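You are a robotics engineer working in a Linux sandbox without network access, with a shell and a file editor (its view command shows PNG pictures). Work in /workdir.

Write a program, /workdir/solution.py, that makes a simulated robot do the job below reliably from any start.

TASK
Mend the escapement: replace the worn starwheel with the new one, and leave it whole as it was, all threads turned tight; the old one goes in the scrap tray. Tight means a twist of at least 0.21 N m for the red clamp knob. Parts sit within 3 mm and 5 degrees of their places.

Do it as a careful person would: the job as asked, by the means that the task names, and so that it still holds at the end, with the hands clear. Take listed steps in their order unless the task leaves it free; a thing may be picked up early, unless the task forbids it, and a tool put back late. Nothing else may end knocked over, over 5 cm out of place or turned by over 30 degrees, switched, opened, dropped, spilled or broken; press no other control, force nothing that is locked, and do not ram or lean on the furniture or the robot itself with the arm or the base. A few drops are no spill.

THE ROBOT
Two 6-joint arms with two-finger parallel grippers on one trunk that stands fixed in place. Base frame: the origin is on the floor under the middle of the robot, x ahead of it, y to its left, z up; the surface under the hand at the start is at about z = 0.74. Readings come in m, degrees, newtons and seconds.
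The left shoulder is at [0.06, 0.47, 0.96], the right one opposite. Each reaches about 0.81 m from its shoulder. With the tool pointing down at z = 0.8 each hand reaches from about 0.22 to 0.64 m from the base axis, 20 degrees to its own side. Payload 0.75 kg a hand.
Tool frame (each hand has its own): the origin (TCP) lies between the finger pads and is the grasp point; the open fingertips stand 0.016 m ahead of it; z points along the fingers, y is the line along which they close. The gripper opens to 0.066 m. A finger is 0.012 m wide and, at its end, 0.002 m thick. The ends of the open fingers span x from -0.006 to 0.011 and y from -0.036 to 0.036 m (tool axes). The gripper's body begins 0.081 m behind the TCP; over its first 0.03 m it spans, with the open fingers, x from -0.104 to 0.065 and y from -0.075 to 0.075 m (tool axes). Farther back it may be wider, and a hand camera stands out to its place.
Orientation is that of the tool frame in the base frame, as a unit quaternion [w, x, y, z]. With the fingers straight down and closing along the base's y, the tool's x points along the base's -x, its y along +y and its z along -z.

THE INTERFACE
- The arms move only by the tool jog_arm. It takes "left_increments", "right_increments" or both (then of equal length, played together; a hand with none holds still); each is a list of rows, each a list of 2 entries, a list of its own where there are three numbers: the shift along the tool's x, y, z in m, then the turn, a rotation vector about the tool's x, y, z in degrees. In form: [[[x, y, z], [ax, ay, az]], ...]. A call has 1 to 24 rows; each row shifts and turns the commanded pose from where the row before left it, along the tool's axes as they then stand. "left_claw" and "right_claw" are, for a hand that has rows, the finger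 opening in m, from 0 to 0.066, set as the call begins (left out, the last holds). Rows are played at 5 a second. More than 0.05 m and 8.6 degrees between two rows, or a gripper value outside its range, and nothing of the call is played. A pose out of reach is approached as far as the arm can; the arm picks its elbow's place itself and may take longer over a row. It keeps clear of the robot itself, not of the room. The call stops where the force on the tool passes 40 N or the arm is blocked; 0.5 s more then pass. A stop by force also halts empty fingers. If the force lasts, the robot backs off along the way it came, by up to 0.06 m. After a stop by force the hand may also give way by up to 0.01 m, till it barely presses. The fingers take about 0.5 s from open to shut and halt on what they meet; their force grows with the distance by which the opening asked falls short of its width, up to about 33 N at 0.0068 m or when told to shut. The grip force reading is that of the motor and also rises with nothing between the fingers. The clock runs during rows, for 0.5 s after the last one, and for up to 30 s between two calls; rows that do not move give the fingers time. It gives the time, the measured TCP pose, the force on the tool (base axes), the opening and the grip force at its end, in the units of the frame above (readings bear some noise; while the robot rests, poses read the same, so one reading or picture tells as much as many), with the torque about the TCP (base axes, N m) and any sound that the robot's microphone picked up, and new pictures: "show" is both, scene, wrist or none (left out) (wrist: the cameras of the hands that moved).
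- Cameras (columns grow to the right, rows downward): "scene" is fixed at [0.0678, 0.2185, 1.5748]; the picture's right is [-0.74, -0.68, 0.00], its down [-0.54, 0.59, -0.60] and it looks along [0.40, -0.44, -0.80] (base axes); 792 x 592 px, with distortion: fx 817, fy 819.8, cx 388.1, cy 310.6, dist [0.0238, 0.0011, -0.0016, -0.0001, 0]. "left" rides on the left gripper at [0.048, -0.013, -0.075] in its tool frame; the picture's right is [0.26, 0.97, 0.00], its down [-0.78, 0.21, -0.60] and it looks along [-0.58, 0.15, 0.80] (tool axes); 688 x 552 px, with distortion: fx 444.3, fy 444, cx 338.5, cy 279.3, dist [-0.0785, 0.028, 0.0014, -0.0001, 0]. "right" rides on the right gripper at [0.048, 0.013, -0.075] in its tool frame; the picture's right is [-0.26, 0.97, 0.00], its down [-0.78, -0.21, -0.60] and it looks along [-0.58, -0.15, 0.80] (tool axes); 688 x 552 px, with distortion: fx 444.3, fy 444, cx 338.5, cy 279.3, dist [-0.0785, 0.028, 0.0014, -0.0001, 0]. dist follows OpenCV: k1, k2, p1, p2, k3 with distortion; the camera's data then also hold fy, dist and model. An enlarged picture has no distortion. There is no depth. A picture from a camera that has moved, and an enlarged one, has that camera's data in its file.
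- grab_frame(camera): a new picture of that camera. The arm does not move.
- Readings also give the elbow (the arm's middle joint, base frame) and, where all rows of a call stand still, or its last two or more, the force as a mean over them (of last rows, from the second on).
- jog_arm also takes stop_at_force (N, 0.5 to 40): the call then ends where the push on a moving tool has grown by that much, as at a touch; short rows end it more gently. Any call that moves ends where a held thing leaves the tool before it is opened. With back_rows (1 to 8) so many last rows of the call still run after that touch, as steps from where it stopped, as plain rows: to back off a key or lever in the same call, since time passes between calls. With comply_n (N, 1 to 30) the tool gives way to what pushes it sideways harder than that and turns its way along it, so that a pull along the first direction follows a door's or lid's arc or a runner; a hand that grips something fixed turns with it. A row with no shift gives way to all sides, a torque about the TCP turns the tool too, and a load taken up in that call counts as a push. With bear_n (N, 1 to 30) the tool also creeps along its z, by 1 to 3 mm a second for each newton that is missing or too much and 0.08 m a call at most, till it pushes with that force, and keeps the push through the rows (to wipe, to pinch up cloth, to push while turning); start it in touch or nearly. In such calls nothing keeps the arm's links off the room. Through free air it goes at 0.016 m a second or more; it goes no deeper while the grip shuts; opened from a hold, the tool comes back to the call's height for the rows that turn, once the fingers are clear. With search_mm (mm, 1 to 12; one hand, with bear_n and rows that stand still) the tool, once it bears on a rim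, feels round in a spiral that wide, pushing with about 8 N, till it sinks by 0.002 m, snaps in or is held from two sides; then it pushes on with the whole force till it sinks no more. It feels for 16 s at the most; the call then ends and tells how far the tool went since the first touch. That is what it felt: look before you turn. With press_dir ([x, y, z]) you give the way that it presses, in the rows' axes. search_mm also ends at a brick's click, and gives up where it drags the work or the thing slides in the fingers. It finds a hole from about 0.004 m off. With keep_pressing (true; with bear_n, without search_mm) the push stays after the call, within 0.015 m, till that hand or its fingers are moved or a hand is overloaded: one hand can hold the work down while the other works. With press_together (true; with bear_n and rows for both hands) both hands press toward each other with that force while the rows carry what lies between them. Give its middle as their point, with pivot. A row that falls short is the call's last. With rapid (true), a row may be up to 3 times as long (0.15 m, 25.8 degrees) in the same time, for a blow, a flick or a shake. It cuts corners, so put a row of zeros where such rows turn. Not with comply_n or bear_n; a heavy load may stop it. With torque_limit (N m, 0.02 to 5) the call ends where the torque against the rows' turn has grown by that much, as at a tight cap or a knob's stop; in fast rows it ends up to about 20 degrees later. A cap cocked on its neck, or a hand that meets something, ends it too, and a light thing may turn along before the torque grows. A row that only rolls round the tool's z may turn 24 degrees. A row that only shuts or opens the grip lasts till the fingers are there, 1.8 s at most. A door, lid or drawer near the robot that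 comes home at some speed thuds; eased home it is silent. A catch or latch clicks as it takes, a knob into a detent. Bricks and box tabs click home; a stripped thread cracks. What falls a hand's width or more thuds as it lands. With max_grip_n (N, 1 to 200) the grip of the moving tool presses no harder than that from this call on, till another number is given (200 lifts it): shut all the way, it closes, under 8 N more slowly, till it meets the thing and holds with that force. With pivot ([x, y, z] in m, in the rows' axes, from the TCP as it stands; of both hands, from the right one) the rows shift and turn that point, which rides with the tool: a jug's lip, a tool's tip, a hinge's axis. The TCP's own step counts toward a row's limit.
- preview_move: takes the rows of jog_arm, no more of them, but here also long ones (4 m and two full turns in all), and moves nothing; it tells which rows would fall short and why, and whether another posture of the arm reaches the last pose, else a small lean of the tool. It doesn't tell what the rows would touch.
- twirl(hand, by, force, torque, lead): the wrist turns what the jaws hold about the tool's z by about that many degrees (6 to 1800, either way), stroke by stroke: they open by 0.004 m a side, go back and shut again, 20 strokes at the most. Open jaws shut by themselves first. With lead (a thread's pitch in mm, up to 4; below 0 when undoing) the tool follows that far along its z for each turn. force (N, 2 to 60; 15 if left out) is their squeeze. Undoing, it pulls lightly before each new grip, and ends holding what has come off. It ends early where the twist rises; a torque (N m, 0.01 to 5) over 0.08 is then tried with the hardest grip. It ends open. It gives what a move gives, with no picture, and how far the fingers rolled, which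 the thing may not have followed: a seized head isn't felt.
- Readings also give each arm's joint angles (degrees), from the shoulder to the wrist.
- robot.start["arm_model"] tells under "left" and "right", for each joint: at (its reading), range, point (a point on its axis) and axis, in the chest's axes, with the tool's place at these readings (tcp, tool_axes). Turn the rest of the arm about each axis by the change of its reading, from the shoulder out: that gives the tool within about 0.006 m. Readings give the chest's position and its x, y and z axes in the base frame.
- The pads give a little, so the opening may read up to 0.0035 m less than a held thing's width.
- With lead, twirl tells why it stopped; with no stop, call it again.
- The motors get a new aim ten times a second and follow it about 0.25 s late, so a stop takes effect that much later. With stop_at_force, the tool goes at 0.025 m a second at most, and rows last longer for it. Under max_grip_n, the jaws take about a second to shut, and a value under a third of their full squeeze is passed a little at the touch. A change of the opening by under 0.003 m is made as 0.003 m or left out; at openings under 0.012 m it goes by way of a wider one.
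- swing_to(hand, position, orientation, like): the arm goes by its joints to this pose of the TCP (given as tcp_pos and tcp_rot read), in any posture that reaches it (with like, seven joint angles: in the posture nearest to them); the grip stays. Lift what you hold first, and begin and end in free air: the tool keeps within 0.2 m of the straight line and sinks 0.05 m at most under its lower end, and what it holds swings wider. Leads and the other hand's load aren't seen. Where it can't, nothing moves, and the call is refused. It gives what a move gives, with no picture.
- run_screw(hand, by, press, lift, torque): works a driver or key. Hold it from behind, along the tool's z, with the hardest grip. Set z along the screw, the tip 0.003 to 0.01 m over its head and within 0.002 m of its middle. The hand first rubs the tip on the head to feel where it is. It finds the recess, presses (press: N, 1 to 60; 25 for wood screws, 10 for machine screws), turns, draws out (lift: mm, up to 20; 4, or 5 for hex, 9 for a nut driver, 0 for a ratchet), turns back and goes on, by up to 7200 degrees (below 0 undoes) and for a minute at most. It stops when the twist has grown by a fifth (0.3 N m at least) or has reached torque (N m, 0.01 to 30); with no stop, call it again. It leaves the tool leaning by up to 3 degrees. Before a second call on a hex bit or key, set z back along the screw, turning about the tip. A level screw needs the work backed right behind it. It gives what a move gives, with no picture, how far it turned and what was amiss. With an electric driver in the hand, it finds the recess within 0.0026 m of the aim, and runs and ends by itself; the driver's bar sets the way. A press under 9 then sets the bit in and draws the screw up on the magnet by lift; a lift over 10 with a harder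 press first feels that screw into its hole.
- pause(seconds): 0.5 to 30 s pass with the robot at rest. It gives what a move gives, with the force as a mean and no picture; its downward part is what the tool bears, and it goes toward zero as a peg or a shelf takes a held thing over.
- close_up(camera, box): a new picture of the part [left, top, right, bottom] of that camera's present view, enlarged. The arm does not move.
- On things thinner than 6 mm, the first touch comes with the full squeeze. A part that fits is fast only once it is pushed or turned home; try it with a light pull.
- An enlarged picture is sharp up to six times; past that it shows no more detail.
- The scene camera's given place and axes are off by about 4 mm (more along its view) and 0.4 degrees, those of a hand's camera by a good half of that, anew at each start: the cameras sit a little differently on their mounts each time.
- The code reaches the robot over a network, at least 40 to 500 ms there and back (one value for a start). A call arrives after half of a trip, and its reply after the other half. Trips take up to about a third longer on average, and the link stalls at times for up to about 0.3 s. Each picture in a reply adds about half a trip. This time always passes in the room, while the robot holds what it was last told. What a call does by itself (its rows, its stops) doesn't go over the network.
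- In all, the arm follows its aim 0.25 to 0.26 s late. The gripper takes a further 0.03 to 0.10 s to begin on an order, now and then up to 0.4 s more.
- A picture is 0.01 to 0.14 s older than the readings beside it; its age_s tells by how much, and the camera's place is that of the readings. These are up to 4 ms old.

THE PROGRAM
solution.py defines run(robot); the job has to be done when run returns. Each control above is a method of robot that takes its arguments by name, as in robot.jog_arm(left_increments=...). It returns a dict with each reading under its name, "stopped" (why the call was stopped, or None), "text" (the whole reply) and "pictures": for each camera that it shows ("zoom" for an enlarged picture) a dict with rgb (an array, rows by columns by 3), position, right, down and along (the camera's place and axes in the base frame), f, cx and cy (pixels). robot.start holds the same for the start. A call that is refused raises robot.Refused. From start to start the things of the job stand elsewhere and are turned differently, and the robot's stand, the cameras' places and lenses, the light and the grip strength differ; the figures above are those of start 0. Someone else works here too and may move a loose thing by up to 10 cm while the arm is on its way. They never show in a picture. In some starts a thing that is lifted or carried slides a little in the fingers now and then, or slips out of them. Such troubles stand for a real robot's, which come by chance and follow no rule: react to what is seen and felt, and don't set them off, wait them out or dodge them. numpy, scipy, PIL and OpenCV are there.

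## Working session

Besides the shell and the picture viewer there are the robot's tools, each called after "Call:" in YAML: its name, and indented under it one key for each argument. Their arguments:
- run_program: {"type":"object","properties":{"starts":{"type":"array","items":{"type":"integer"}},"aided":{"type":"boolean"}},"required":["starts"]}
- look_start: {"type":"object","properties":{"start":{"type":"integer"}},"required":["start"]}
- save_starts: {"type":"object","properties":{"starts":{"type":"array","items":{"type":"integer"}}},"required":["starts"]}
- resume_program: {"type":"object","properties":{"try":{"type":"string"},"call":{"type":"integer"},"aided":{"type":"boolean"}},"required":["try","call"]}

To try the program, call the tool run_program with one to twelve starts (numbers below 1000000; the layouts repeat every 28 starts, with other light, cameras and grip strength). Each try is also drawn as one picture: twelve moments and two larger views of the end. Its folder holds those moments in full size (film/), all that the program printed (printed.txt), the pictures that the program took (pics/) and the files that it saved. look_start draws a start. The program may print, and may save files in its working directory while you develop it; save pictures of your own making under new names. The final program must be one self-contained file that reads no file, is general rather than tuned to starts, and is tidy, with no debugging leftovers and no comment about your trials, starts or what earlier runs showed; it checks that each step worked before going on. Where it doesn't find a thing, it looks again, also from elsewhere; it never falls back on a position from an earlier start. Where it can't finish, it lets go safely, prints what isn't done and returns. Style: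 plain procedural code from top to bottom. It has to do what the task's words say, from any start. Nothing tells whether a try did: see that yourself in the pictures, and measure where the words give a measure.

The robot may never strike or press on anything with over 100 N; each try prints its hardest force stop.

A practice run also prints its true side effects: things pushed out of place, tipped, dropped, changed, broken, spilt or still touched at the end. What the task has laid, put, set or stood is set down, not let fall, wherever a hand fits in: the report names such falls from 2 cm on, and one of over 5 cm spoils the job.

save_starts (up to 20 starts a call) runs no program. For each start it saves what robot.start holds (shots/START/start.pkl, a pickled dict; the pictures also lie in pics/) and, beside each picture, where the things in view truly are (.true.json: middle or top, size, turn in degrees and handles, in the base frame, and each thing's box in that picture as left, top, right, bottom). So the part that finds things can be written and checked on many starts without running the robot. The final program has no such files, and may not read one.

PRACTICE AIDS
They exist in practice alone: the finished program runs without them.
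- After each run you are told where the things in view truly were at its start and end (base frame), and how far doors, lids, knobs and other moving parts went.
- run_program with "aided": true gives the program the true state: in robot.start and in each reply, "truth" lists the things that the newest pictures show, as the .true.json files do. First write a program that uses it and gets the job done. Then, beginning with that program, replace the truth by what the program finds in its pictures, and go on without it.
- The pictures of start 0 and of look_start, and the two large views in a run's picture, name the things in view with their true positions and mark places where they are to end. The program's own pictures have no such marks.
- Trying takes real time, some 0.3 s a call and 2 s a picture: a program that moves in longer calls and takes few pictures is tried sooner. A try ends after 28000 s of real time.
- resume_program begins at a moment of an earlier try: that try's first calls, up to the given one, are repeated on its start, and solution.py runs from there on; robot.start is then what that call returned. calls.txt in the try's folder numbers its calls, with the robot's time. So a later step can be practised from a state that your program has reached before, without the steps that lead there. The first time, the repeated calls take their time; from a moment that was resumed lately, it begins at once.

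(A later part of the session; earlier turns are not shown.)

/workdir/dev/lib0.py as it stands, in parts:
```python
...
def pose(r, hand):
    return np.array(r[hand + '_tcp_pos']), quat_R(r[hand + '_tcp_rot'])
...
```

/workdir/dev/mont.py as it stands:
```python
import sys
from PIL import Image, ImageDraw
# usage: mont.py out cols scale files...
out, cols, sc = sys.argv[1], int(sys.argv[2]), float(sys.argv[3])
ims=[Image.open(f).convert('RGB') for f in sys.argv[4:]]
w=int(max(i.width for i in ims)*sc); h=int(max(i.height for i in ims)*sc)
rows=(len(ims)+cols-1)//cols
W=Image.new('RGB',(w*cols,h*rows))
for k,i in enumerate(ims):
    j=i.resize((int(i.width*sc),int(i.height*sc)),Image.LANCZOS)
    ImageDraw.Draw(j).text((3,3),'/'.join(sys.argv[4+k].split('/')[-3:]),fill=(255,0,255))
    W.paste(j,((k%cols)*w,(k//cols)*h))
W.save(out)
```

```bash
cd /workdir && ls runs; cat runs/*4_start0/printed.txt | cut -c1-190
```

```text
003_start0
004_start0
l  cmd [0.33 0.3  1.  ] err [-0.7 -2.5 -1.1] [0.   0.46 0.23] F [3.0, -2.5, 0.8] J [32.5, -5.8, 0.0, 108.5, 0.2, 77.8, 32.6] None
r  cmd [ 0.41 -0.05  0.95] err [-3.  -0.5  3.2] [-0.11 -0.34  0.46] F [-4.9, -6.1, -0.6] J [50.5, 41.8, 0.0, 46.6, -0.2, 91.6, 50.0] None
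r  cmd [ 0.41 -0.04  0.86] err [ 4.2 -0.2  5.7] [ 0.23 -0.57  0.23] F [-0.2, 0.5, 2.1] J [50.6, 47.2, 0.0, 53.3, -0.2, 79.1, 50.4] None
r still cmd [ 0.41 -0.04  0.86] err [ 4.  -0.3  5.2] [ 0.11 -0.57  0.23] F [0.2, 0.6, 1.5] J [50.6, 47.2, 0.0, 53.3, -0.2, 79.1, 50.4] None
r still cmd [ 0.41 -0.04  0.86] err [ 3.8 -0.4  5. ] [ 0.11 -0.46  0.23] F [0.8, 0.0, 2.5] J [50.6, 47.2, 0.0, 53.4, -0.2, 79.1, 50.4] None
r still cmd [ 0.41 -0.04  0.86] err [ 3.7 -0.4  4.7] [ 0.   -0.34  0.23] F [0.5, -0.5, 1.7] J [50.6, 47.3, 0.0, 53.4, -0.3, 79.1, 50.4] None
r step cmd [ 0.4115 -0.04    0.86  ] err [ 2.3 -0.1  3.7] [ 0.   -0.34  0.23] F [-1.9, -0.9, 0.0] J [50.6, 47.3, 0.0, 53.4, -0.3, 79.0, 50.4] None
r step cmd [ 0.413 -0.04   0.86 ] err [1.1 0.1 1.8] [-0.11 -0.34  0.23] F [-4.2, -5.8, -0.8] J [50.6, 47.7, 0.0, 53.1, -0.3, 79.1, 50.4] None
r step cmd [ 0.4145 -0.04    0.86  ] err [0.2 0.7 1.9] [-0.11 -0.34  0.23] F [-5.1, -5.5, -0.3] J [50.6, 48.0, 0.0, 52.5, -0.3, 79.4, 50.4] None
r step cmd [ 0.416 -0.04   0.86 ] err [-0.5  1.2  1.7] [-0.11 -0.34  0.34] F [-4.9, -5.8, -0.7] J [50.6, 48.3, 0.0, 52.0, -0.3, 79.7, 50.3] None
r step cmd [ 0.4175 -0.04    0.86  ] err [-0.3  0.4  1.5] [-0.23 -0.34  0.34] F [-4.9, -5.4, -0.3] J [50.4, 48.5, 0.0, 51.7, -0.3, 79.8, 50.1] None
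r step cmd [ 0.419 -0.04   0.86 ] err [0.8 0.4 1.6] [-0.11 -0.34  0.34] F [-5.6, -5.3, 0.0] J [50.2, 48.9, 0.0, 50.9, -0.3, 80.1, 50.0] None
r step cmd [ 0.4205 -0.04    0.86  ] err [0.7 1.2 1.3] [-0.11 -0.34  0.34] F [-4.6, -5.1, -0.7] J [50.2, 49.2, 0.0, 50.4, -0.3, 80.3, 49.9] None
r step cmd [ 0.422 -0.04   0.86 ] err [ 0.2 -0.1  1.1] [-0.11 -0.34  0.23] F [-3.6, -4.8, 0.0] J [50.0, 49.2, 0.0, 50.3, -0.3, 80.3, 49.7] None
r step cmd [ 0.4205 -0.04    0.86  ] err [1.8 0.  1. ] [-0.11 -0.34  0.23] F [-1.3, -0.6, -0.2] J [50.0, 49.3, 0.0, 50.3, -0.3, 80.4, 49.7] None
r step cmd [ 0.419 -0.04   0.86 ] err [ 2.9 -0.7 -0.1] [-0.34 -0.23  0.23] F [1.4, 2.1, 0.9] J [50.0, 49.3, 0.0, 50.5, -0.3, 80.3, 49.7] None
r step cmd [ 0.4175 -0.04    0.86  ] err [ 3.5 -1.6 -2.3] [-0.46  0.    0.23] F [2.8, 3.0, 0.3] J [50.0, 49.3, 0.0, 50.9, -0.3, 80.1, 49.8] None
r step cmd [ 0.416 -0.04   0.86 ] err [ 2.9 -2.7 -6.1] [-0.8   0.23  0.23] F [4.5, 5.4, -0.4] J [50.1, 49.3, 0.0, 51.7, -0.3, 79.8, 49.9] None
r step cmd [ 0.4145 -0.04    0.86  ] err [ 3.7 -2.1 -6.3] [-0.8   0.23  0.23] F [3.0, 4.5, -0.5] J [50.2, 49.2, 0.0, 51.8, -0.3, 79.8, 50.0] None
r step cmd [ 0.413 -0.04   0.86 ] err [  2.9  -3.  -10.2] [-1.15  0.34  0.23] F [4.9, 6.1, -0.5] J [50.3, 49.2, 0.0, 52.6, -0.3, 79.3, 50.1] None
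r step cmd [ 0.4115 -0.04    0.86  ] err [  2.7  -3.  -11.9] [-1.15  0.46  0.23] F [4.9, 6.4, -1.6] J [50.4, 49.2, 0.0, 53.0, -0.3, 79.1, 50.2] None
r step cmd [ 0.41 -0.04  0.86] err [  2.2  -3.5 -14. ] [-1.26  0.69  0.23] F [5.7, 7.1, -1.5] J [50.6, 49.0, 0.0, 53.7, -0.3, 78.8, 50.4] None
r step cmd [ 0.41   -0.0385  0.86  ] err [  0.6  -3.8 -13. ] [-1.26  0.57  0.23] F [-0.4, -1.4, -2.4] J [50.8, 49.0, 0.0, 53.6, -0.3, 78.8, 50.6] None
r step cmd [ 0.41  -0.037  0.86 ] err [  1.3  -3.3 -10.5] [-1.03  0.34  0.23] F [-1.5, -1.5, -1.4] J [50.8, 48.9, 0.0, 53.2, -0.3, 79.0, 50.7] None
r step cmd [ 0.41   -0.0355  0.86  ] err [ 1.6 -2.5 -6.8] [-0.69  0.11  0.23] F [-2.0, -1.6, -0.7] J [51.0, 48.9, 0.0, 52.5, -0.3, 79.3, 50.8] None
r step cmd [ 0.41  -0.034  0.86 ] err [ 2.  -2.7 -3.9] [-0.57  0.    0.23] F [-2.5, -4.2, -1.6] J [51.0, 48.9, 0.0, 51.9, -0.3, 79.7, 50.9] None
r step cmd [ 0.41   -0.0325  0.86  ] err [ 1.6 -2.4 -1.5] [-0.46 -0.23  0.11] F [-4.6, -4.7, -1.0] J [51.2, 48.9, 0.0, 51.4, -0.4, 79.9, 51.2] None
r step cmd [ 0.41  -0.031  0.86 ] err [ 2.2 -2.1  0.4] [-0.23 -0.34  0.11] F [-4.7, -5.4, 0.1] J [51.3, 49.0, 0.0, 50.9, -0.4, 80.1, 51.3] None
r step cmd [ 0.41   -0.0295  0.86  ] err [ 2.1 -2.2  0.4] [-0.23 -0.34  0.11] F [-5.0, -5.9, -0.4] J [51.4, 49.2, 0.0, 50.4, -0.4, 80.3, 51.3] None
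r step cmd [ 0.41  -0.028  0.86 ] err [ 2.9 -1.7  0.4] [-0.23 -0.34  0.11] F [-4.4, -6.4, -0.2] J [51.4, 49.8, 0.0, 49.4, -0.4, 80.8, 51.4] None
r step cmd [ 0.41   -0.0295  0.86  ] err [ 2.7 -0.4  0.1] [-0.34 -0.34  0.11] F [0.9, 2.3, 1.3] J [51.5, 49.8, 0.0, 49.4, -0.5, 80.8, 51.4] None
r step cmd [ 0.41  -0.031  0.86 ] err [ 1.8 -0.  -1.9] [-0.46 -0.23  0.11] F [2.1, 3.2, 1.0] J [51.5, 49.8, 0.0, 49.8, -0.5, 80.6, 51.4] None
r step cmd [ 0.41   -0.0325  0.86  ] err [ 0.3 -0.4 -6.3] [-0.8   0.    0.11] F [3.7, 5.2, 0.4] J [51.5, 49.8, 0.0, 50.6, -0.5, 80.2, 51.4] None
r step cmd [ 0.41  -0.034  0.86 ] err [ -0.7  -0.9 -10. ] [-1.15  0.34  0.11] F [4.7, 6.4, -0.4] J [51.4, 49.8, 0.0, 51.4, -0.5, 79.9, 51.3] None
r step cmd [ 0.41   -0.0355  0.86  ] err [ -0.4  -0.5 -10.8] [-1.26  0.34  0.11] F [5.3, 6.8, -0.5] J [51.3, 49.8, 0.0, 51.7, -0.5, 79.8, 51.2] None
r step cmd [ 0.41  -0.037  0.86 ] err [ -1.5  -1.  -13.8] [-1.49  0.46  0.11] F [5.7, 7.9, -1.5] J [51.3, 49.6, 0.0, 52.5, -0.5, 79.4, 51.2] None
r step cmd [ 0.41   -0.0385  0.86  ] err [ -1.7  -0.7 -13.7] [-1.49  0.46  0.11] F [6.8, 7.2, -1.3] J [51.2, 49.3, 0.0, 53.2, -0.5, 79.1, 51.1] None
r step cmd [ 0.41 -0.04  0.86] err [ -1.5  -0.7 -13.3] [-1.49  0.46  0.23] F [5.2, 7.7, -0.7] J [51.1, 48.9, 0.0, 53.8, -0.5, 78.8, 51.0] None
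r step cmd [ 0.41   -0.04    0.8615] err [ -1.   -1.4 -14.2] [-1.38  0.46  0.23] F [5.7, 6.6, -1.3] J [51.0, 48.9, 0.0, 53.8, -0.5, 78.8, 50.9] None
r step cmd [ 0.41  -0.04   0.863] err [ -1.1  -1.6 -15.3] [-1.49  0.46  0.11] F [3.8, 2.8, -2.5] J [51.0, 48.8, 0.0, 53.8, -0.5, 78.9, 50.9] None
r step cmd [ 0.41   -0.04    0.8645] err [ -1.1  -1.7 -15.8] [-1.49  0.57  0.11] F [2.1, 4.8, -2.5] J [51.0, 48.7, 0.0, 53.8, -0.5, 79.1, 50.9] None
r step cmd [ 0.41  -0.04   0.866] err [ -1.8  -2.4 -15.6] [-1.72  0.69  0.11] F [2.1, 1.2, -1.6] J [51.0, 48.6, 0.0, 53.6, -0.5, 79.6, 50.9] None
r step cmd [ 0.41   -0.04    0.8675] err [ -1.5  -2.3 -16.4] [-1.72  0.69  0.11] F [2.5, 2.4, -2.9] J [51.0, 48.6, 0.0, 53.5, -0.5, 79.6, 50.9] None
r step cmd [ 0.41  -0.04   0.869] err [ -1.9  -2.8 -17.2] [-1.83  0.8   0.11] F [2.0, 1.1, -2.8] J [51.0, 48.5, 0.0, 53.5, -0.5, 79.9, 50.9] None
r step cmd [ 0.41   -0.04    0.8705] err [ -1.2  -2.2 -16.7] [-1.72  0.69  0.11] F [2.3, 3.4, -2.0] J [51.0, 48.5, 0.0, 53.2, -0.5, 80.1, 50.9] None
r step cmd [ 0.41  -0.04   0.872] err [ -1.6  -2.7 -17.5] [-1.83  0.8   0.11] F [0.3, 0.9, -2.6] J [51.0, 48.4, 0.0, 53.2, -0.5, 80.3, 50.9] None
r step cmd [ 0.41   -0.04    0.8705] err [ -1.3  -2.5 -15.4] [-1.72  0.69  0.11] F [4.3, 4.0, -2.5] J [51.0, 48.4, 0.0, 53.2, -0.5, 80.3, 50.9] None
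r step cmd [ 0.41  -0.04   0.869] err [ -1.   -2.1 -13.5] [-1.6   0.57  0.11] F [3.3, 5.0, -1.6] J [51.0, 48.3, 0.0, 53.2, -0.5, 80.1, 50.9] None
r step cmd [ 0.41   -0.04    0.8675] err [ -0.8  -2.  -11.6] [-1.49  0.46  0.11] F [3.4, 3.7, -0.9] J [51.0, 48.3, 0.0, 53.2, -0.5, 80.0, 50.9] None
r step cmd [ 0.41  -0.04   0.866] err [-0.5 -1.6 -9.9] [-1.26  0.46  0.11] F [1.1, 2.3, -0.9] J [51.0, 48.3, 0.0, 53.2, -0.5, 79.9, 50.9] None
r step cmd [ 0.41   -0.04    0.8645] err [-0.2 -1.  -8.1] [-1.15  0.34  0.11] F [3.6, 3.2, -0.1] J [51.0, 48.2, 0.0, 53.2, -0.5, 79.7, 50.9] None
r step cmd [ 0.41  -0.04   0.863] err [ 0.2 -0.5 -7.1] [-1.03  0.11  0.11] F [4.8, 4.4, -0.1] J [51.0, 48.2, 0.0, 53.3, -0.5, 79.4, 50.9] None
r step cmd [ 0.41   -0.04    0.8615] err [ 0.2 -0.8 -7.7] [-1.03  0.11  0.11] F [4.2, 5.4, 0.8] J [51.0, 48.2, 0.0, 53.7, -0.5, 79.0, 50.9] None
r step cmd [ 0.41 -0.04  0.86] err [ 0.2 -0.9 -6.1] [-1.03  0.11  0.11] F [2.0, 2.7, -0.6] J [51.0, 48.2, 0.0, 53.8, -0.5, 79.0, 50.9] None
r yaw cmd [ 0.42 -0.04  0.88] err [0.3 0.3 0.4] [-0.34 -0.46  0.11] F [-3.4, -3.8, 0.1] J [50.2, 48.2, 0.0, 48.6, -0.5, 83.2, 50.1] None
r yaw cmd [ 0.42 -0.04  0.88] err [ 0.8 -0.4 -2.4] [-0.43 -0.44  0.23] F [1.8, 1.6, 0.4] J [50.2, 48.3, 0.0, 48.9, -0.6, 82.8, 95.0] None
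r yaw cmd [ 0.42 -0.04  0.88] err [ 0.1 -1.1 -1.4] [-0.73 -0.24  0.32] F [-1.5, -1.4, 0.3] J [50.2, 48.3, 0.0, 48.7, -0.5, 83.3, 139.9] None
r yaw cmd [ 0.42 -0.04  0.88] err [ 0.5 -1.1 -1.4] [-0.57 -0.11 10.13] F [1.3, -0.3, -0.1] J [50.1, 48.3, 0.0, 48.7, -0.4, 83.3, 175.0] None
r yaw cmd [ 0.42 -0.04  0.88] err [ 2.4 -2.  -1.6] [-0.36 -0.   54.77] F [1.5, 2.7, 0.5] J [49.9, 48.3, 0.0, 48.7, -0.3, 83.1, 175.0] None
r yaw cmd [ 0.42 -0.04  0.88] err [ 1.7 -2.  -3.8] [-0.25  0.25 54.25] F [2.7, 3.3, 1.1] J [49.8, 48.4, 0.0, 49.1, -0.1, 82.8, 85.7] None
r yaw cmd [ 0.42 -0.04  0.88] err [ 1.9 -2.7 -4.1] [-0.36  0.24 54.17] F [-1.4, -1.7, -0.1] J [49.8, 48.3, 0.0, 49.2, -0.3, 82.8, -49.4] None
r yaw cmd [ 0.42 -0.04  0.88] err [ 1.7 -2.4 -3.9] [-0.25  0.25 54.25] F [-1.7, -0.2, -1.0] J [49.8, 48.3, 0.0, 49.1, -0.1, 82.8, -94.4] None
r  cmd [ 0.42 -0.04  0.88] err [ 3.3 -1.8  0.7] [-0.12  0.   54.67] F [-3.2, -3.7, -0.6] J [49.7, 48.4, 0.0, 48.2, -0.1, 83.6, -5.0] None
```

```bash
cd /workdir && cat > dev/kin0.py <<'EOF'
import numpy as np, pickle
from scipy.spatial.transform import Rotation as Rot
J=[0,1,3,4,5,6]
class Arm:
    def __init__(s, m, chest):
        s.at=np.radians(np.array(m['at'])[J]); s.pt=np.array(m['point'])[J]+chest; s.ax=np.array(m['axis'])[J]; s.ax/=np.linalg.norm(s.ax,axis=1)[:,None]
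        s.tcp=np.array(m['tcp'])+chest; s.R=Rot.from_matrix(np.array(m['tool_axes']).T).as_matrix()
    def fk(s,q,jac=False):
        R=np.eye(3); t=np.zeros(3); A=[];P=[]
        for i in range(6):
            A.append(R@s.ax[i]); P.append(R@s.pt[i]+t)
            r=Rot.from_rotvec(s.ax[i]*(q[i]-s.at[i])).as_matrix()
            t=t+R@(s.pt[i]-r@s.pt[i]); R=R@r
        p=R@s.tcp+t; R=R@s.R
        if not jac: return p,R
        A=np.array(A);P=np.array(P)
        return p,R,np.vstack([np.cross(A,p-P).T,A.T])
    def ik(s,p,R,q):
        q=q.copy()
        for _ in range(30):
            pp,RR,Jc=s.fk(q,True)
            e=np.r_[p-pp,Rot.from_matrix(R@RR.T).as_rotvec()]
            dq=np.linalg.solve(Jc.T@Jc+1e-7*np.eye(6),Jc.T@e); q+=dq
            if np.abs(dq).max()<1e-7: break
        return q
EOF
cat > /tmp/an.py <<'EOF'
import sys; sys.path.insert(0,'/workdir/dev')
from kin0 import *; from lib0 import *
import matplotlib
EOF
python3 /tmp/an.py; cat > /tmp/an.py <<'EOF'
import sys; sys.path.insert(0,'/workdir/dev')
from kin0 import *; from lib0 import *
np.set_printoptions(precision=2,suppress=True,linewidth=200)
st=pickle.load(open('/workdir/shots/0/start.pkl','rb'))
A=Arm(st['arm_model']['right'],np.array([0,0,0.96]))
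log=pickle.load(open('/workdir/runs/004_start0/log.pkl','rb'))
for l in log[1:57]:
    r=l['r']; qr=np.radians(np.array(r['right_joint angles'])[J])
    qm=A.ik(*pose(r,'right'),qr); qc=A.ik(*l['cmd'],qr)
    print(np.degrees(qm),'c-m',np.degrees(qc-qm),'m-r',np.abs(np.degrees(qm-qr)).max().round(2))
print(log[3]['r']['text']); print(log[2]['r']['truth'][:2] if isinstance(log[2]['r']['truth'],list) else log[2]['r']['truth'])
EOF
python3 /tmp/an.py
```

```text
[50.52 41.73 46.6  -0.3  91.57 50.01] c-m [-0.33  0.87 -0.98  0.34  0.24  0.14] m-r 0.1
[50.61 47.07 53.53 -0.27 78.88 50.38] c-m [ 0.24  0.13  0.85  0.3  -0.45  0.41] m-r 0.23
[50.64 47.13 53.53 -0.34 78.92 50.43] c-m [ 0.21  0.08  0.86  0.38 -0.49  0.36] m-r 0.23
[50.62 47.15 53.52 -0.25 78.97 50.39] c-m [ 0.23  0.06  0.86  0.29 -0.54  0.4 ] m-r 0.13
[50.62 47.3  53.29 -0.23 79.21 50.39] c-m [ 0.23 -0.1   1.09  0.27 -0.78  0.4 ] m-r 0.11
[50.63 47.43 53.24 -0.23 79.14 50.4 ] c-m [ 0.09  0.03  0.67  0.27 -0.48  0.27] m-r 0.16
[50.65 47.71 53.08 -0.31 79.1  50.43] c-m [-0.04  0.01  0.34  0.34 -0.21  0.12] m-r 0.05
[50.64 47.94 52.63 -0.31 79.33 50.42] c-m [-0.15  0.04  0.29  0.34 -0.2   0.01] m-r 0.13
[50.61 48.2  52.17 -0.31 79.52 50.28] c-m [-0.24  0.05  0.24  0.34 -0.16  0.04] m-r 0.18
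[50.45 48.43 51.78 -0.38 79.77 50.13] c-m [-0.2   0.09  0.12  0.42 -0.17  0.07] m-r 0.08
[50.22 48.81 51.04 -0.31 80.04 49.88] c-m [-0.08 -0.02  0.35  0.34 -0.2   0.2 ] m-r 0.14
[50.16 49.27 50.23 -0.31 80.39 49.82] c-m [-0.14 -0.2   0.63  0.34 -0.3   0.14] m-r 0.17
[50.   49.17 50.45 -0.31 80.27 49.77] c-m [-0.1   0.18 -0.12  0.34  0.08  0.07] m-r 0.15
[50.   49.22 50.38 -0.31 80.29 49.77] c-m [ 0.02 -0.15  0.48  0.34 -0.2   0.19] m-r 0.11
[50.   49.3  50.45 -0.37 80.4  49.79] c-m [ 0.13 -0.5   0.94  0.4  -0.55  0.29] m-r 0.1
[49.98 49.28 50.91 -0.26 80.19 49.75] c-m [ 0.27 -0.76  1.    0.3  -0.59  0.45] m-r 0.09
[50.09 49.26 51.68 -0.31 79.85 49.87] c-m [ 0.28 -1.02  0.74  0.35 -0.48  0.45] m-r 0.05
[50.18 49.28 51.69 -0.31 79.82 49.96] c-m [ 0.31 -1.3   1.23  0.34 -0.7   0.47] m-r 0.11
[50.35 49.22 52.56 -0.44 79.34 50.16] c-m [ 0.26 -1.5   0.86  0.48 -0.45  0.39] m-r 0.14
[50.45 49.09 53.14 -0.35 78.97 50.25] c-m [ 0.28 -1.63  0.77  0.39 -0.31  0.43] m-r 0.14
[50.54 48.99 53.74 -0.24 78.7  50.32] c-m [ 0.31 -1.79  0.64  0.28 -0.27  0.48] m-r 0.1
[50.78 48.84 53.84 -0.33 78.68 50.57] c-m [ 0.17 -1.32 -0.05  0.36  0.03  0.32] m-r 0.24
[50.86 48.93 53.18 -0.36 78.93 50.66] c-m [ 0.18 -1.09  0.01  0.39  0.06  0.33] m-r 0.07
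[50.97 48.86 52.58 -0.32 79.19 50.76] c-m [ 0.17 -0.7  -0.    0.35  0.09  0.33] m-r 0.11
[51.03 48.9  51.95 -0.33 79.63 50.82] c-m [ 0.2  -0.41  0.01  0.37 -0.05  0.37] m-r 0.08
[51.22 48.86 51.54 -0.44 79.83 51.13] c-m [ 0.12 -0.04 -0.21  0.47  0.04  0.15] m-r 0.14
[51.26 49.03 50.86 -0.38 80.1  51.17] c-m [ 0.16  0.13 -0.18  0.42  0.08  0.21] m-r 0.13
[51.36 49.33 50.29 -0.38 80.37 51.27] c-m [ 0.16  0.18 -0.26  0.42  0.12  0.21] m-r 0.13
[51.43 49.94 49.13 -0.38 80.92 51.32] c-m [ 0.19 -0.09  0.24  0.42 -0.12  0.24] m-r 0.27
[51.45 49.96 49.14 -0.45 80.97 51.36] c-m [ 0.07 -0.46  0.89  0.49 -0.49  0.11] m-r 0.26
[51.45 49.81 49.83 -0.44 80.61 51.36] c-m [-0.02 -0.64  0.86  0.47 -0.43  0.01] m-r 0.06
[51.46 49.75 50.8  -0.47 80.11 51.38] c-m [-0.13 -0.92  0.53  0.51 -0.23 -0.1 ] m-r 0.2
[51.39 49.81 51.4  -0.42 79.92 51.31] c-m [-0.16 -1.32  0.55  0.45 -0.35 -0.13] m-r 0.08
[51.33 49.75 51.67 -0.49 79.8  51.26] c-m [-0.19 -1.59  0.91  0.53 -0.52 -0.17] m-r 0.06
[51.31 49.54 52.66 -0.55 79.27 51.25] c-m [-0.26 -1.7   0.53  0.58 -0.28 -0.26] m-r 0.16
[51.24 49.25 53.21 -0.55 79.02 51.2 ] c-m [-0.3  -1.73  0.59  0.59 -0.31 -0.3 ] m-r 0.1
[51.13 48.94 53.72 -0.56 78.82 50.97] c-m [-0.28 -1.73  0.67  0.59 -0.39 -0.18] m-r 0.08
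[51.02 48.75 53.95 -0.48 78.68 50.85] c-m [-0.17 -1.63  0.3   0.52 -0.03 -0.05] m-r 0.15
[51.04 48.76 53.87 -0.56 78.85 51.  ] c-m [-0.19 -1.71  0.24  0.59  0.02 -0.2 ] m-r 0.1
[51.   48.74 53.7  -0.47 79.1  50.94] c-m [-0.16 -1.78  0.27  0.5  -0.01 -0.14] m-r 0.1
[51.03 48.61 53.62 -0.52 79.56 50.98] c-m [-0.19 -1.73  0.2   0.56 -0.25 -0.18] m-r 0.08
[51.02 48.64 53.42 -0.52 79.73 50.96] c-m [-0.17 -1.83  0.25  0.56 -0.19 -0.16] m-r 0.13
[51.01 48.58 53.4  -0.5  79.97 50.95] c-m [-0.16 -1.85  0.12  0.54 -0.2  -0.15] m-r 0.1
[51.   48.56 53.05 -0.52 80.18 50.94] c-m [-0.15 -1.9   0.32  0.56 -0.19 -0.14] m-r 0.15
[50.99 48.5  53.03 -0.5  80.42 50.92] c-m [-0.14 -1.91  0.18  0.54 -0.2  -0.13] m-r 0.17
[50.99 48.41 53.09 -0.52 80.3  50.92] c-m [-0.14 -1.75  0.28  0.56 -0.3  -0.13] m-r 0.11
[51.   48.37 53.08 -0.54 80.18 50.93] c-m [-0.15 -1.63  0.44  0.57 -0.41 -0.14] m-r 0.12
[50.99 48.25 53.23 -0.56 79.99 50.94] c-m [-0.14 -1.44  0.44  0.59 -0.45 -0.14] m-r 0.06
[50.94 48.2  53.28 -0.41 79.82 50.86] c-m [-0.09 -1.31  0.54  0.45 -0.5  -0.06] m-r 0.1
[50.96 48.21 53.2  -0.43 79.72 50.88] c-m [-0.12 -1.24  0.77  0.46 -0.63 -0.09] m-r 0.07
[51.   48.19 53.33 -0.53 79.38 50.94] c-m [-0.15 -1.14  0.77  0.57 -0.5  -0.15] m-r 0.04
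[50.98 48.24 53.64 -0.54 79.02 50.93] c-m [-0.13 -1.12  0.61  0.57 -0.36 -0.13] m-r 0.06
[50.98 48.22 53.67 -0.54 79.01 50.92] c-m [-0.13 -1.01  0.72  0.57 -0.58 -0.13] m-r 0.13
[50.26 48.17 48.62 -0.54 83.21 50.16] c-m [-0.2  -0.08  0.23  0.58 -0.12 -0.15] m-r 0.06
[50.18 48.28 48.95 -0.57 82.8  94.98] c-m [-0.13 -0.2  -0.08  0.62  0.24  0.02] m-r 0.05
[ 50.21  48.3   48.72  -0.63  83.34 139.91] c-m [-0.15 -0.24  0.18  0.66 -0.35  0.09] m-r 0.13
time: 9.0
left_tcp_pos: [0.3289, 0.2978, 0.9989]
left_tcp_rot: [-0.004, -0.002, 1.0, 0.0]
left_force: [2.5, -2.2, 0.0]
left_mean force: [2.58, -1.71, 0.18]
left_wrist_torque: [0.06, 0.04, -0.01]
left_finger_gap: 0.066
left_grip_force: 0.0
left_joint angles: [32.4, -6.0, 0.0, 108.7, 0.3, 77.7, 32.5]
left_elbow: [0.0839, 0.455, 1.2652]
right_tcp_pos: [0.414, -0.0403, 0.8652]
right_tcp_rot: [0.005, -0.002, 1.0, 0.001]
right_force: [0.2, 0.6, 1.5]
right_mean force: [0.34, 0.18, 1.52]
right_wrist_torque: [-0.02, 0.1, -0.04]
right_finger_gap: 0.066
right_grip_force: 0.1
right_joint angles: [50.6, 47.2, 0.0, 53.3, -0.2, 79.1, 50.4]
right_elbow: [0.225, -0.2688, 1.12]
right joints allow a turn about the tool's z of: [120.0, -220.0]
chest position: [-0.0, -0.0, 0.9602]
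chest axes: [[1.0, 0.0, 0.0], [0.0, 1.0, 0.0], [0.0, 0.0, 1.0]]
[{'name': 'new starwheel', 'centre': [0.46, 0.106, 0.755], 'size': [0.055, 0.055, 0.03], 'yaw': -98.0, 'tilt': 0, 'foot_top_z': [0.74, 0.77]}, {'name': 'yellow guard', 'centre': [0.44, -0.03, 0.779], 'size': [0.112, 0.05, 0.011], 'yaw': -90.0, 'tilt': 0, 'foot_top_z': [0.774, 0.785]}]Traceback (most recent call last):
  File "/tmp/an.py", line 3, in <module>
    import matplotlib
ModuleNotFoundError: No module named 'matplotlib'
```

```bash
cd /workdir/runs/004_start0/pics && ls *right.png | tr '\n' ' ' && python3 /workdir/dev/mont.py /tmp/a.png 2 1 002_right.png 057_right.png 061_right.png 062_right.png
```

```text
000_right.png 002_right.png 004_right.png 010_right.png 013_right.png 015_right.png 018_right.png 020_right.png 023_right.png 025_right.png 028_right.png 030_right.png 033_right.png 035_right.png 038_right.png 040_right.png 043_right.png 045_right.png 048_right.png 050_right.png 053_right.png 055_right.png 058_right.png 060_right.png 063_right.png 065_right.png 068_right.png 069_right.png 070_right.png 072_right.png 073_right.png 074_right.png 076_right.png 077_right.png 079_right.png 080_right.png Traceback (most recent call last):
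  File "/workdir/dev/mont.py", line 5, in <module>
    ims=[Image.open(f).convert('RGB') for f in sys.argv[4:]]
         ~~~~~~~~~~^^^
    fp = builtins.open(filename, "rb")
FileNotFoundError: [Errno 2] No such file or directory: '057_right.png'
```

View /tmp/a.png

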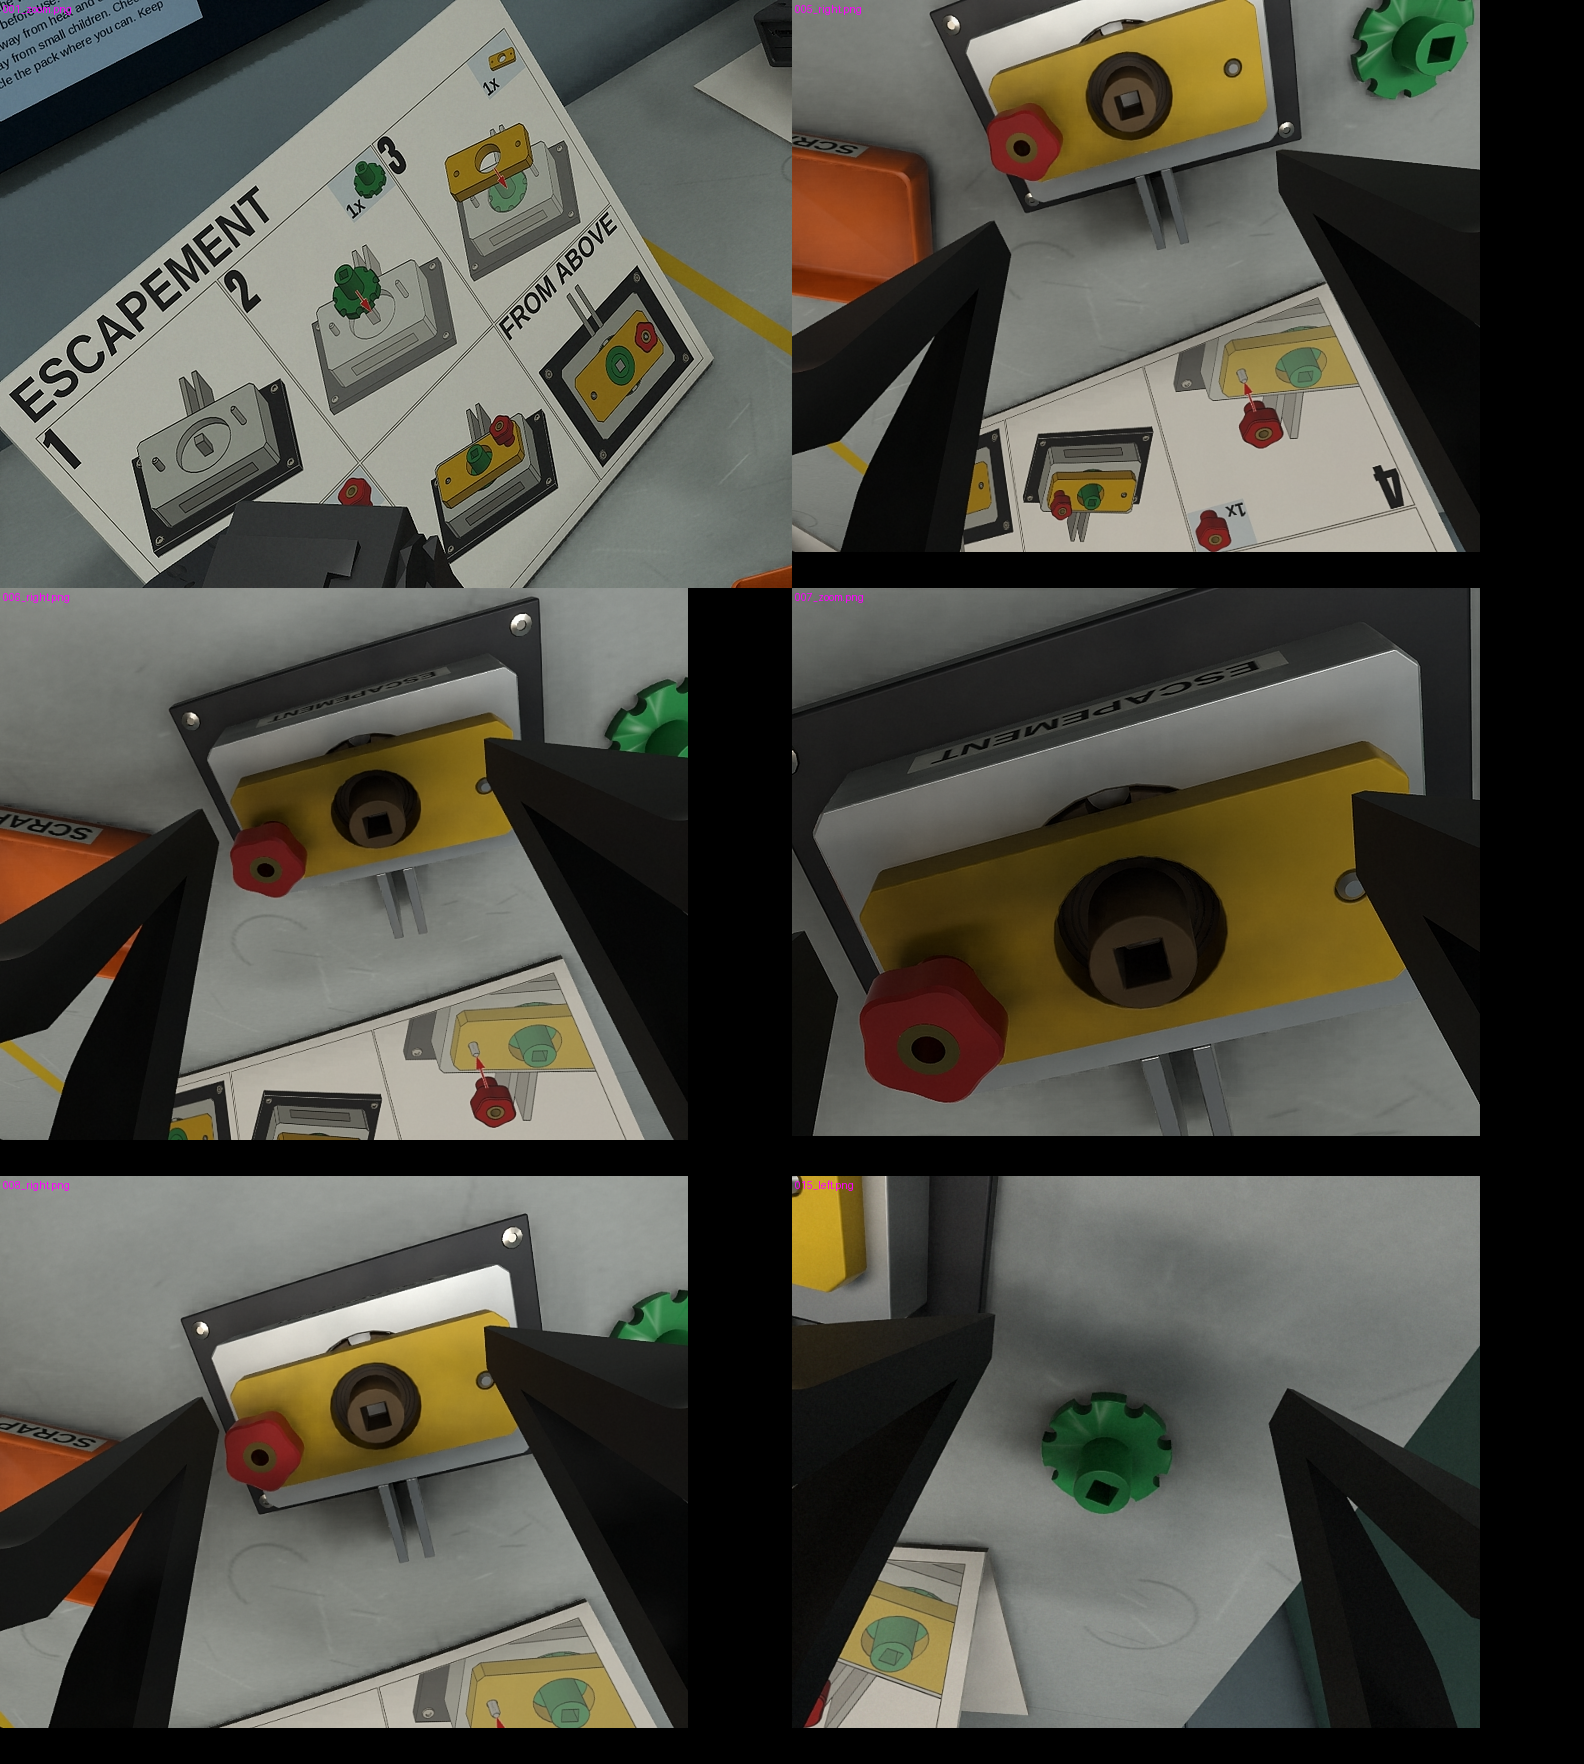

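```bash
cd /workdir/runs/004_start0/pics && python3 /workdir/dev/mont.py /tmp/a.png 2 1 002_right.png 072_right.png 077_right.png 079_right.png
```

```text
(no output)
```

View /tmp/a.png

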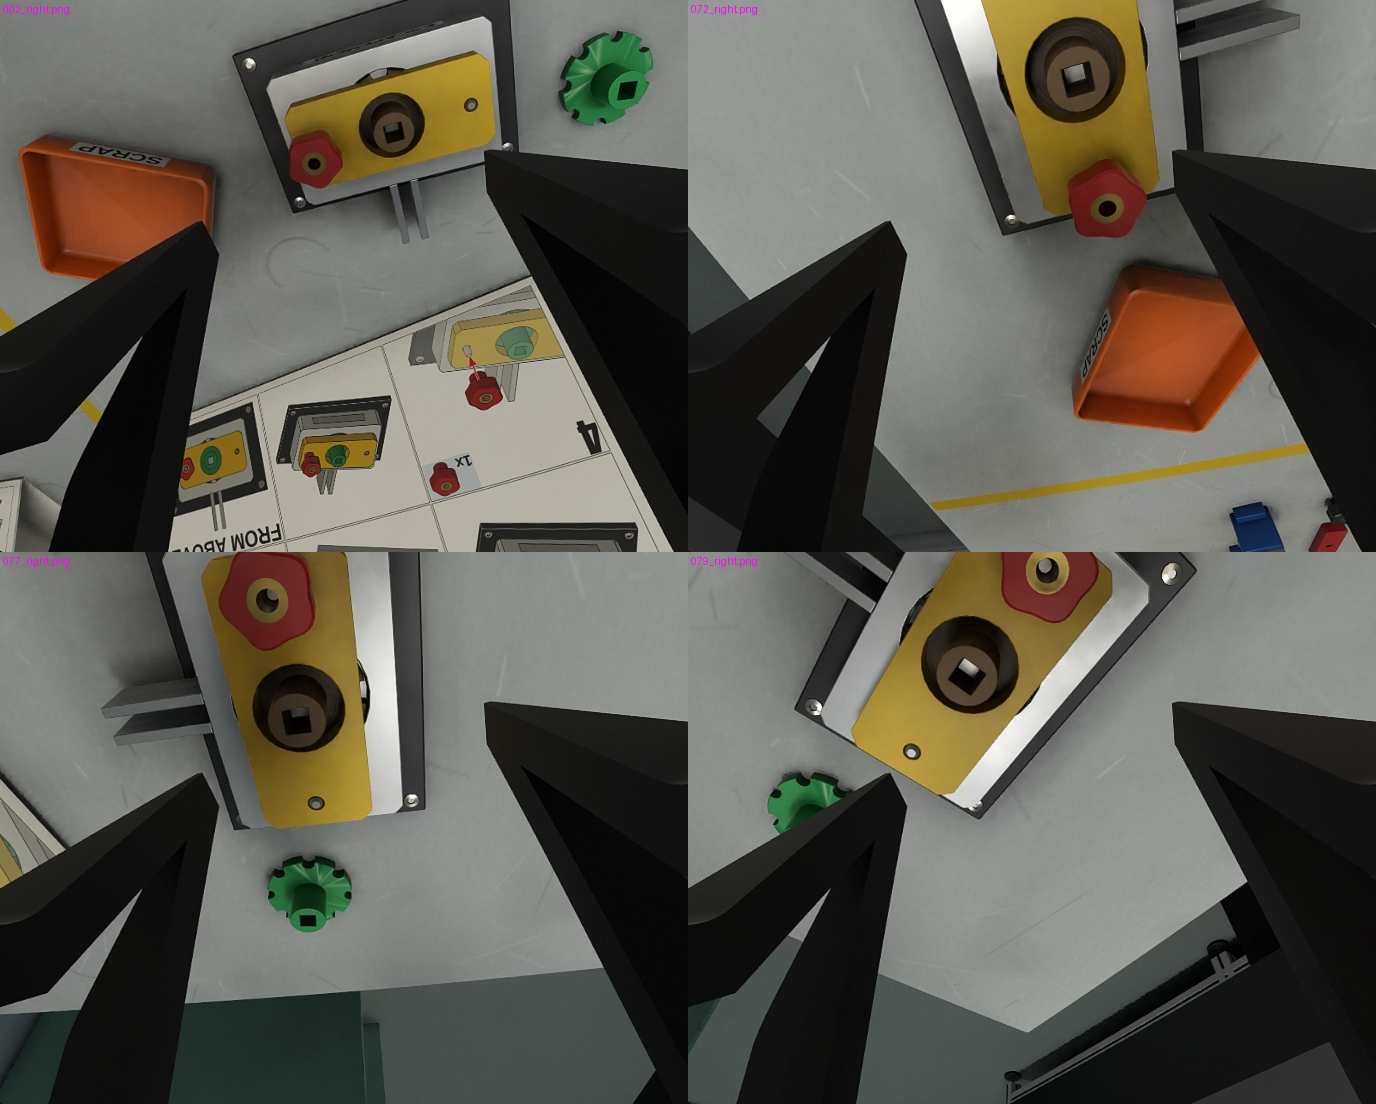

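```bash
cd /workdir && cat > /tmp/ba.py <<'EOF'
import json, numpy as np, cv2
from scipy.optimize import least_squares
from scipy.spatial.transform import Rotation as Rot
np.set_printoptions(precision=2,suppress=True,linewidth=200)
P0=dict(pa=55,pb=80,ph=5,sa=47,sb=72,sh=7,ha=38,hb=63,hc=4,rx=80,ry=6,rz=35)
def pts(p):
    d={}
    for sx,nx in((-1,'-'),(1,'+')):
        for sy,ny in((-1,'-'),(1,'+')):
            d['p'+nx+ny]=(sx*p['pa'],sy*p['pb'],p['ph']); d['s'+nx+ny]=(sx*p['sa'],sy*p['sb'],p['sh'])
            d['ha'+nx+ny]=(sx*p['ha'],sy*(p['hb']-p['hc']),34); d['hb'+nx+ny]=(sx*(p['ha']-p['hc']),sy*p['hb'],34)
    d.update(knob=(0,-44,69),hub=(0,0,56),pin=(0,44,45)); d['r-']=(p['rx'],-p['ry'],p['rz']); d['r+']=(p['rx'],p['ry'],p['rz'])
    return d
V=[('004_start0/pics/002_right',{'p--':(233,57),'p+-':(293,212),'s--':(249,64),'s+-':(300,202),'s++':(508,148),'knob':(314,163),'hub':(393,131),'pin':(471,104),'r-':(406,243),'r+':(426,238),'hb--':(267,81),'ha--':(270,74),'ha-+':(485,16),'hb-+':(491,21)}),
('004_start0/pics/072_right',{'p--':(315,235),'s--':(324,220),'knob':(419,207),'hub':(389,77),'r-':(611,22)}),
('004_start0/pics/077_right',{'p-+':(425,257),'p++':(235,277),'s-+':(412,248),'pin':(316,251),'hub':(297,168),'knob':(266,47),'r-':(103,160),'r+':(115,188)}),
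('004_start0/pics/079_right',{'p++':(107,157),'p-+':(292,267),'p--':(509,19),'s++':(126,155),'s-+':(289,253),'s--':(483,21),'pin':(223,200),'hub':(280,120),'knob':(359,18)}),
('003_start0/pics/006_right',{'p--':(169,120),'p-+':(537,9),'s--':(190,132),'s-+':(521,36),'knob':(266,282),'hub':(377,237),'pin':(485,198),'hb--':(208,170),'ha--':(212,160),'ha-+':(503,79),'hb-+':(516,86)})]
C=[json.load(open('/workdir/runs/'+v[0]+'.json')) for v in V]
K=list(P0)
def res(x):
    p=dict(zip(K,x)); d=pts(p); out=[]
    for i,(v,c) in enumerate(zip(V,C)):
        e=x[len(K)+6*i:][:6]
        R=Rot.from_rotvec(e[3:],degrees=True).as_matrix()@np.array([c['right'],c['down'],c['along']]).T; t=(np.array(c['position'])-[.44,-.03,.74])*1000+e[:3]
        X=(np.array([d[k] for k in v[1]])-t)@R
        uv=cv2.projectPoints(X,np.zeros(3),np.zeros(3),np.array([[c['f'],0,c['cx']],[0,c['fy'],c['cy']],[0,0,1]]),np.array(c['dist']))[0][:,0]
        out+=list((uv-np.array(list(v[1].values()))).ravel())+list(e/[20,20,20,10,10,10])
    return np.array(out)
s=least_squares(res,np.r_[list(P0.values()),np.zeros(6*len(V))],loss='soft_l1')
print(dict(zip(K,s.x.round(1)))); print(s.x[len(K):].reshape(-1,6)); print(np.sqrt(np.mean(s.fun**2)))
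EOF
python3 /tmp/ba.py
```

```text
{'pa': np.float64(54.3), 'pb': np.float64(79.0), 'ph': np.float64(7.7), 'sa': np.float64(46.9), 'sb': np.float64(71.7), 'sh': np.float64(8.7), 'ha': np.float64(39.9), 'hb': np.float64(61.0), 'hc': np.float64(3.6), 'rx': np.float64(84.4), 'ry': np.float64(6.7), 'rz': np.float64(34.0)}
[[-0.06  0.03  1.69  0.22  0.36 -1.44]
 [ 0.39 -1.19  3.28  0.91  0.33 -1.55]
 [-0.78 -0.62  1.34  0.24  0.05 -1.73]
 [ 0.54 -0.36  2.14  0.08  0.25 -1.83]
 [-5.25  0.61  1.39  0.26 -1.06 -1.71]]
0.8550887505856478
```

```bash
cd /workdir && cat > /tmp/an.py <<'EOF'
import sys; sys.path.insert(0,'/workdir/dev')
from kin0 import *; from lib0 import *
np.set_printoptions(precision=3,suppress=True,linewidth=200)
st=pickle.load(open('/workdir/shots/0/start.pkl','rb'))
A=Arm(st['arm_model']['right'],np.array([0,0,0.96]))
log=pickle.load(open('/workdir/runs/004_start0/log.pkl','rb'))
E=[];T=[]
for l in log[1:57]:
    r=l['r']; qr=np.radians(np.array(r['right_joint angles'])[J])
    qm=A.ik(*pose(r,'right'),qr); qc=A.ik(*l['cmd'],qr)
    tau=A.fk(qm,True)[2].T@np.r_[r['right_force'],r['right_wrist_torque']]
    E.append(np.degrees(qc-(qm+qr)/2)); T.append(tau)
E=np.array(E);T=np.array(T)
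for j in range(6):
    c=np.polyfit(E[:,j],T[:,j],1); print(j,c,np.std(T[:,j]-np.polyval(c,E[:,j])),T[:,j].min(),T[:,j].max())
print(np.c_[E[:,:3],T[:,:3]][::3])
EOF
python3 /tmp/an.py
```

```text
0 [0.08  0.031] 0.30904613780834045 -0.6610000000000007 0.7452899999999996
1 [-0.01  0.15] 0.7180669303325103 -1.3782934953479316 1.3742346761678241
2 [-2.123  0.734] 1.0413210301539106 -2.1330872242466024 2.0314454945219786
3 [-0.16   0.114] 0.10842830767365914 -0.207087887788715 0.27703623796568144
4 [1.986 0.302] 0.9598421301757262 -1.8749208437876332 1.4559920844984342
5 [-0.004  0.002] 0.017258453488939583 -0.03866659724775168 0.03995816542417611
[[-0.323  0.837 -0.978 -0.021  0.27   1.565]
 [ 0.238  0.032  0.925 -0.334 -1.378 -0.808]
 [-0.016  0.014  0.325 -0.247  1.059  1.977]
 [-0.172  0.053  0.165  0.15   0.797  1.843]
 [-0.099  0.162 -0.046 -0.191  0.512  1.417]
 [ 0.263 -0.771  1.001 -0.117 -0.49  -1.027]
 [ 0.284 -1.491  0.835  0.079 -0.5   -1.813]
 [ 0.157 -1.4    0.074 -0.31   1.374  0.942]
 [ 0.22  -0.408  0.035 -0.385  1.27   1.582]
 [ 0.142  0.24  -0.313  0.114  0.882  1.938]
 [-0.047 -0.642  0.872  0.194 -0.828 -1.125]
 [-0.173 -1.614  0.895  0.067 -0.563 -1.975]
 [-0.268 -1.712  0.628  0.451 -0.529 -2.124]
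 [-0.154 -1.757  0.217  0.745  0.713 -0.723]
 [-0.157 -1.806  0.071 -0.431  1.188  0.122]
 [-0.146 -1.742  0.225 -0.463  0.865 -0.694]
 [-0.123 -1.364  0.582  0.323  0.346 -0.276]
 [-0.143 -1.098  0.579  0.068 -1.054 -1.906]
 [-0.139 -0.213 -0.054 -0.216 -0.296 -0.561]]
```

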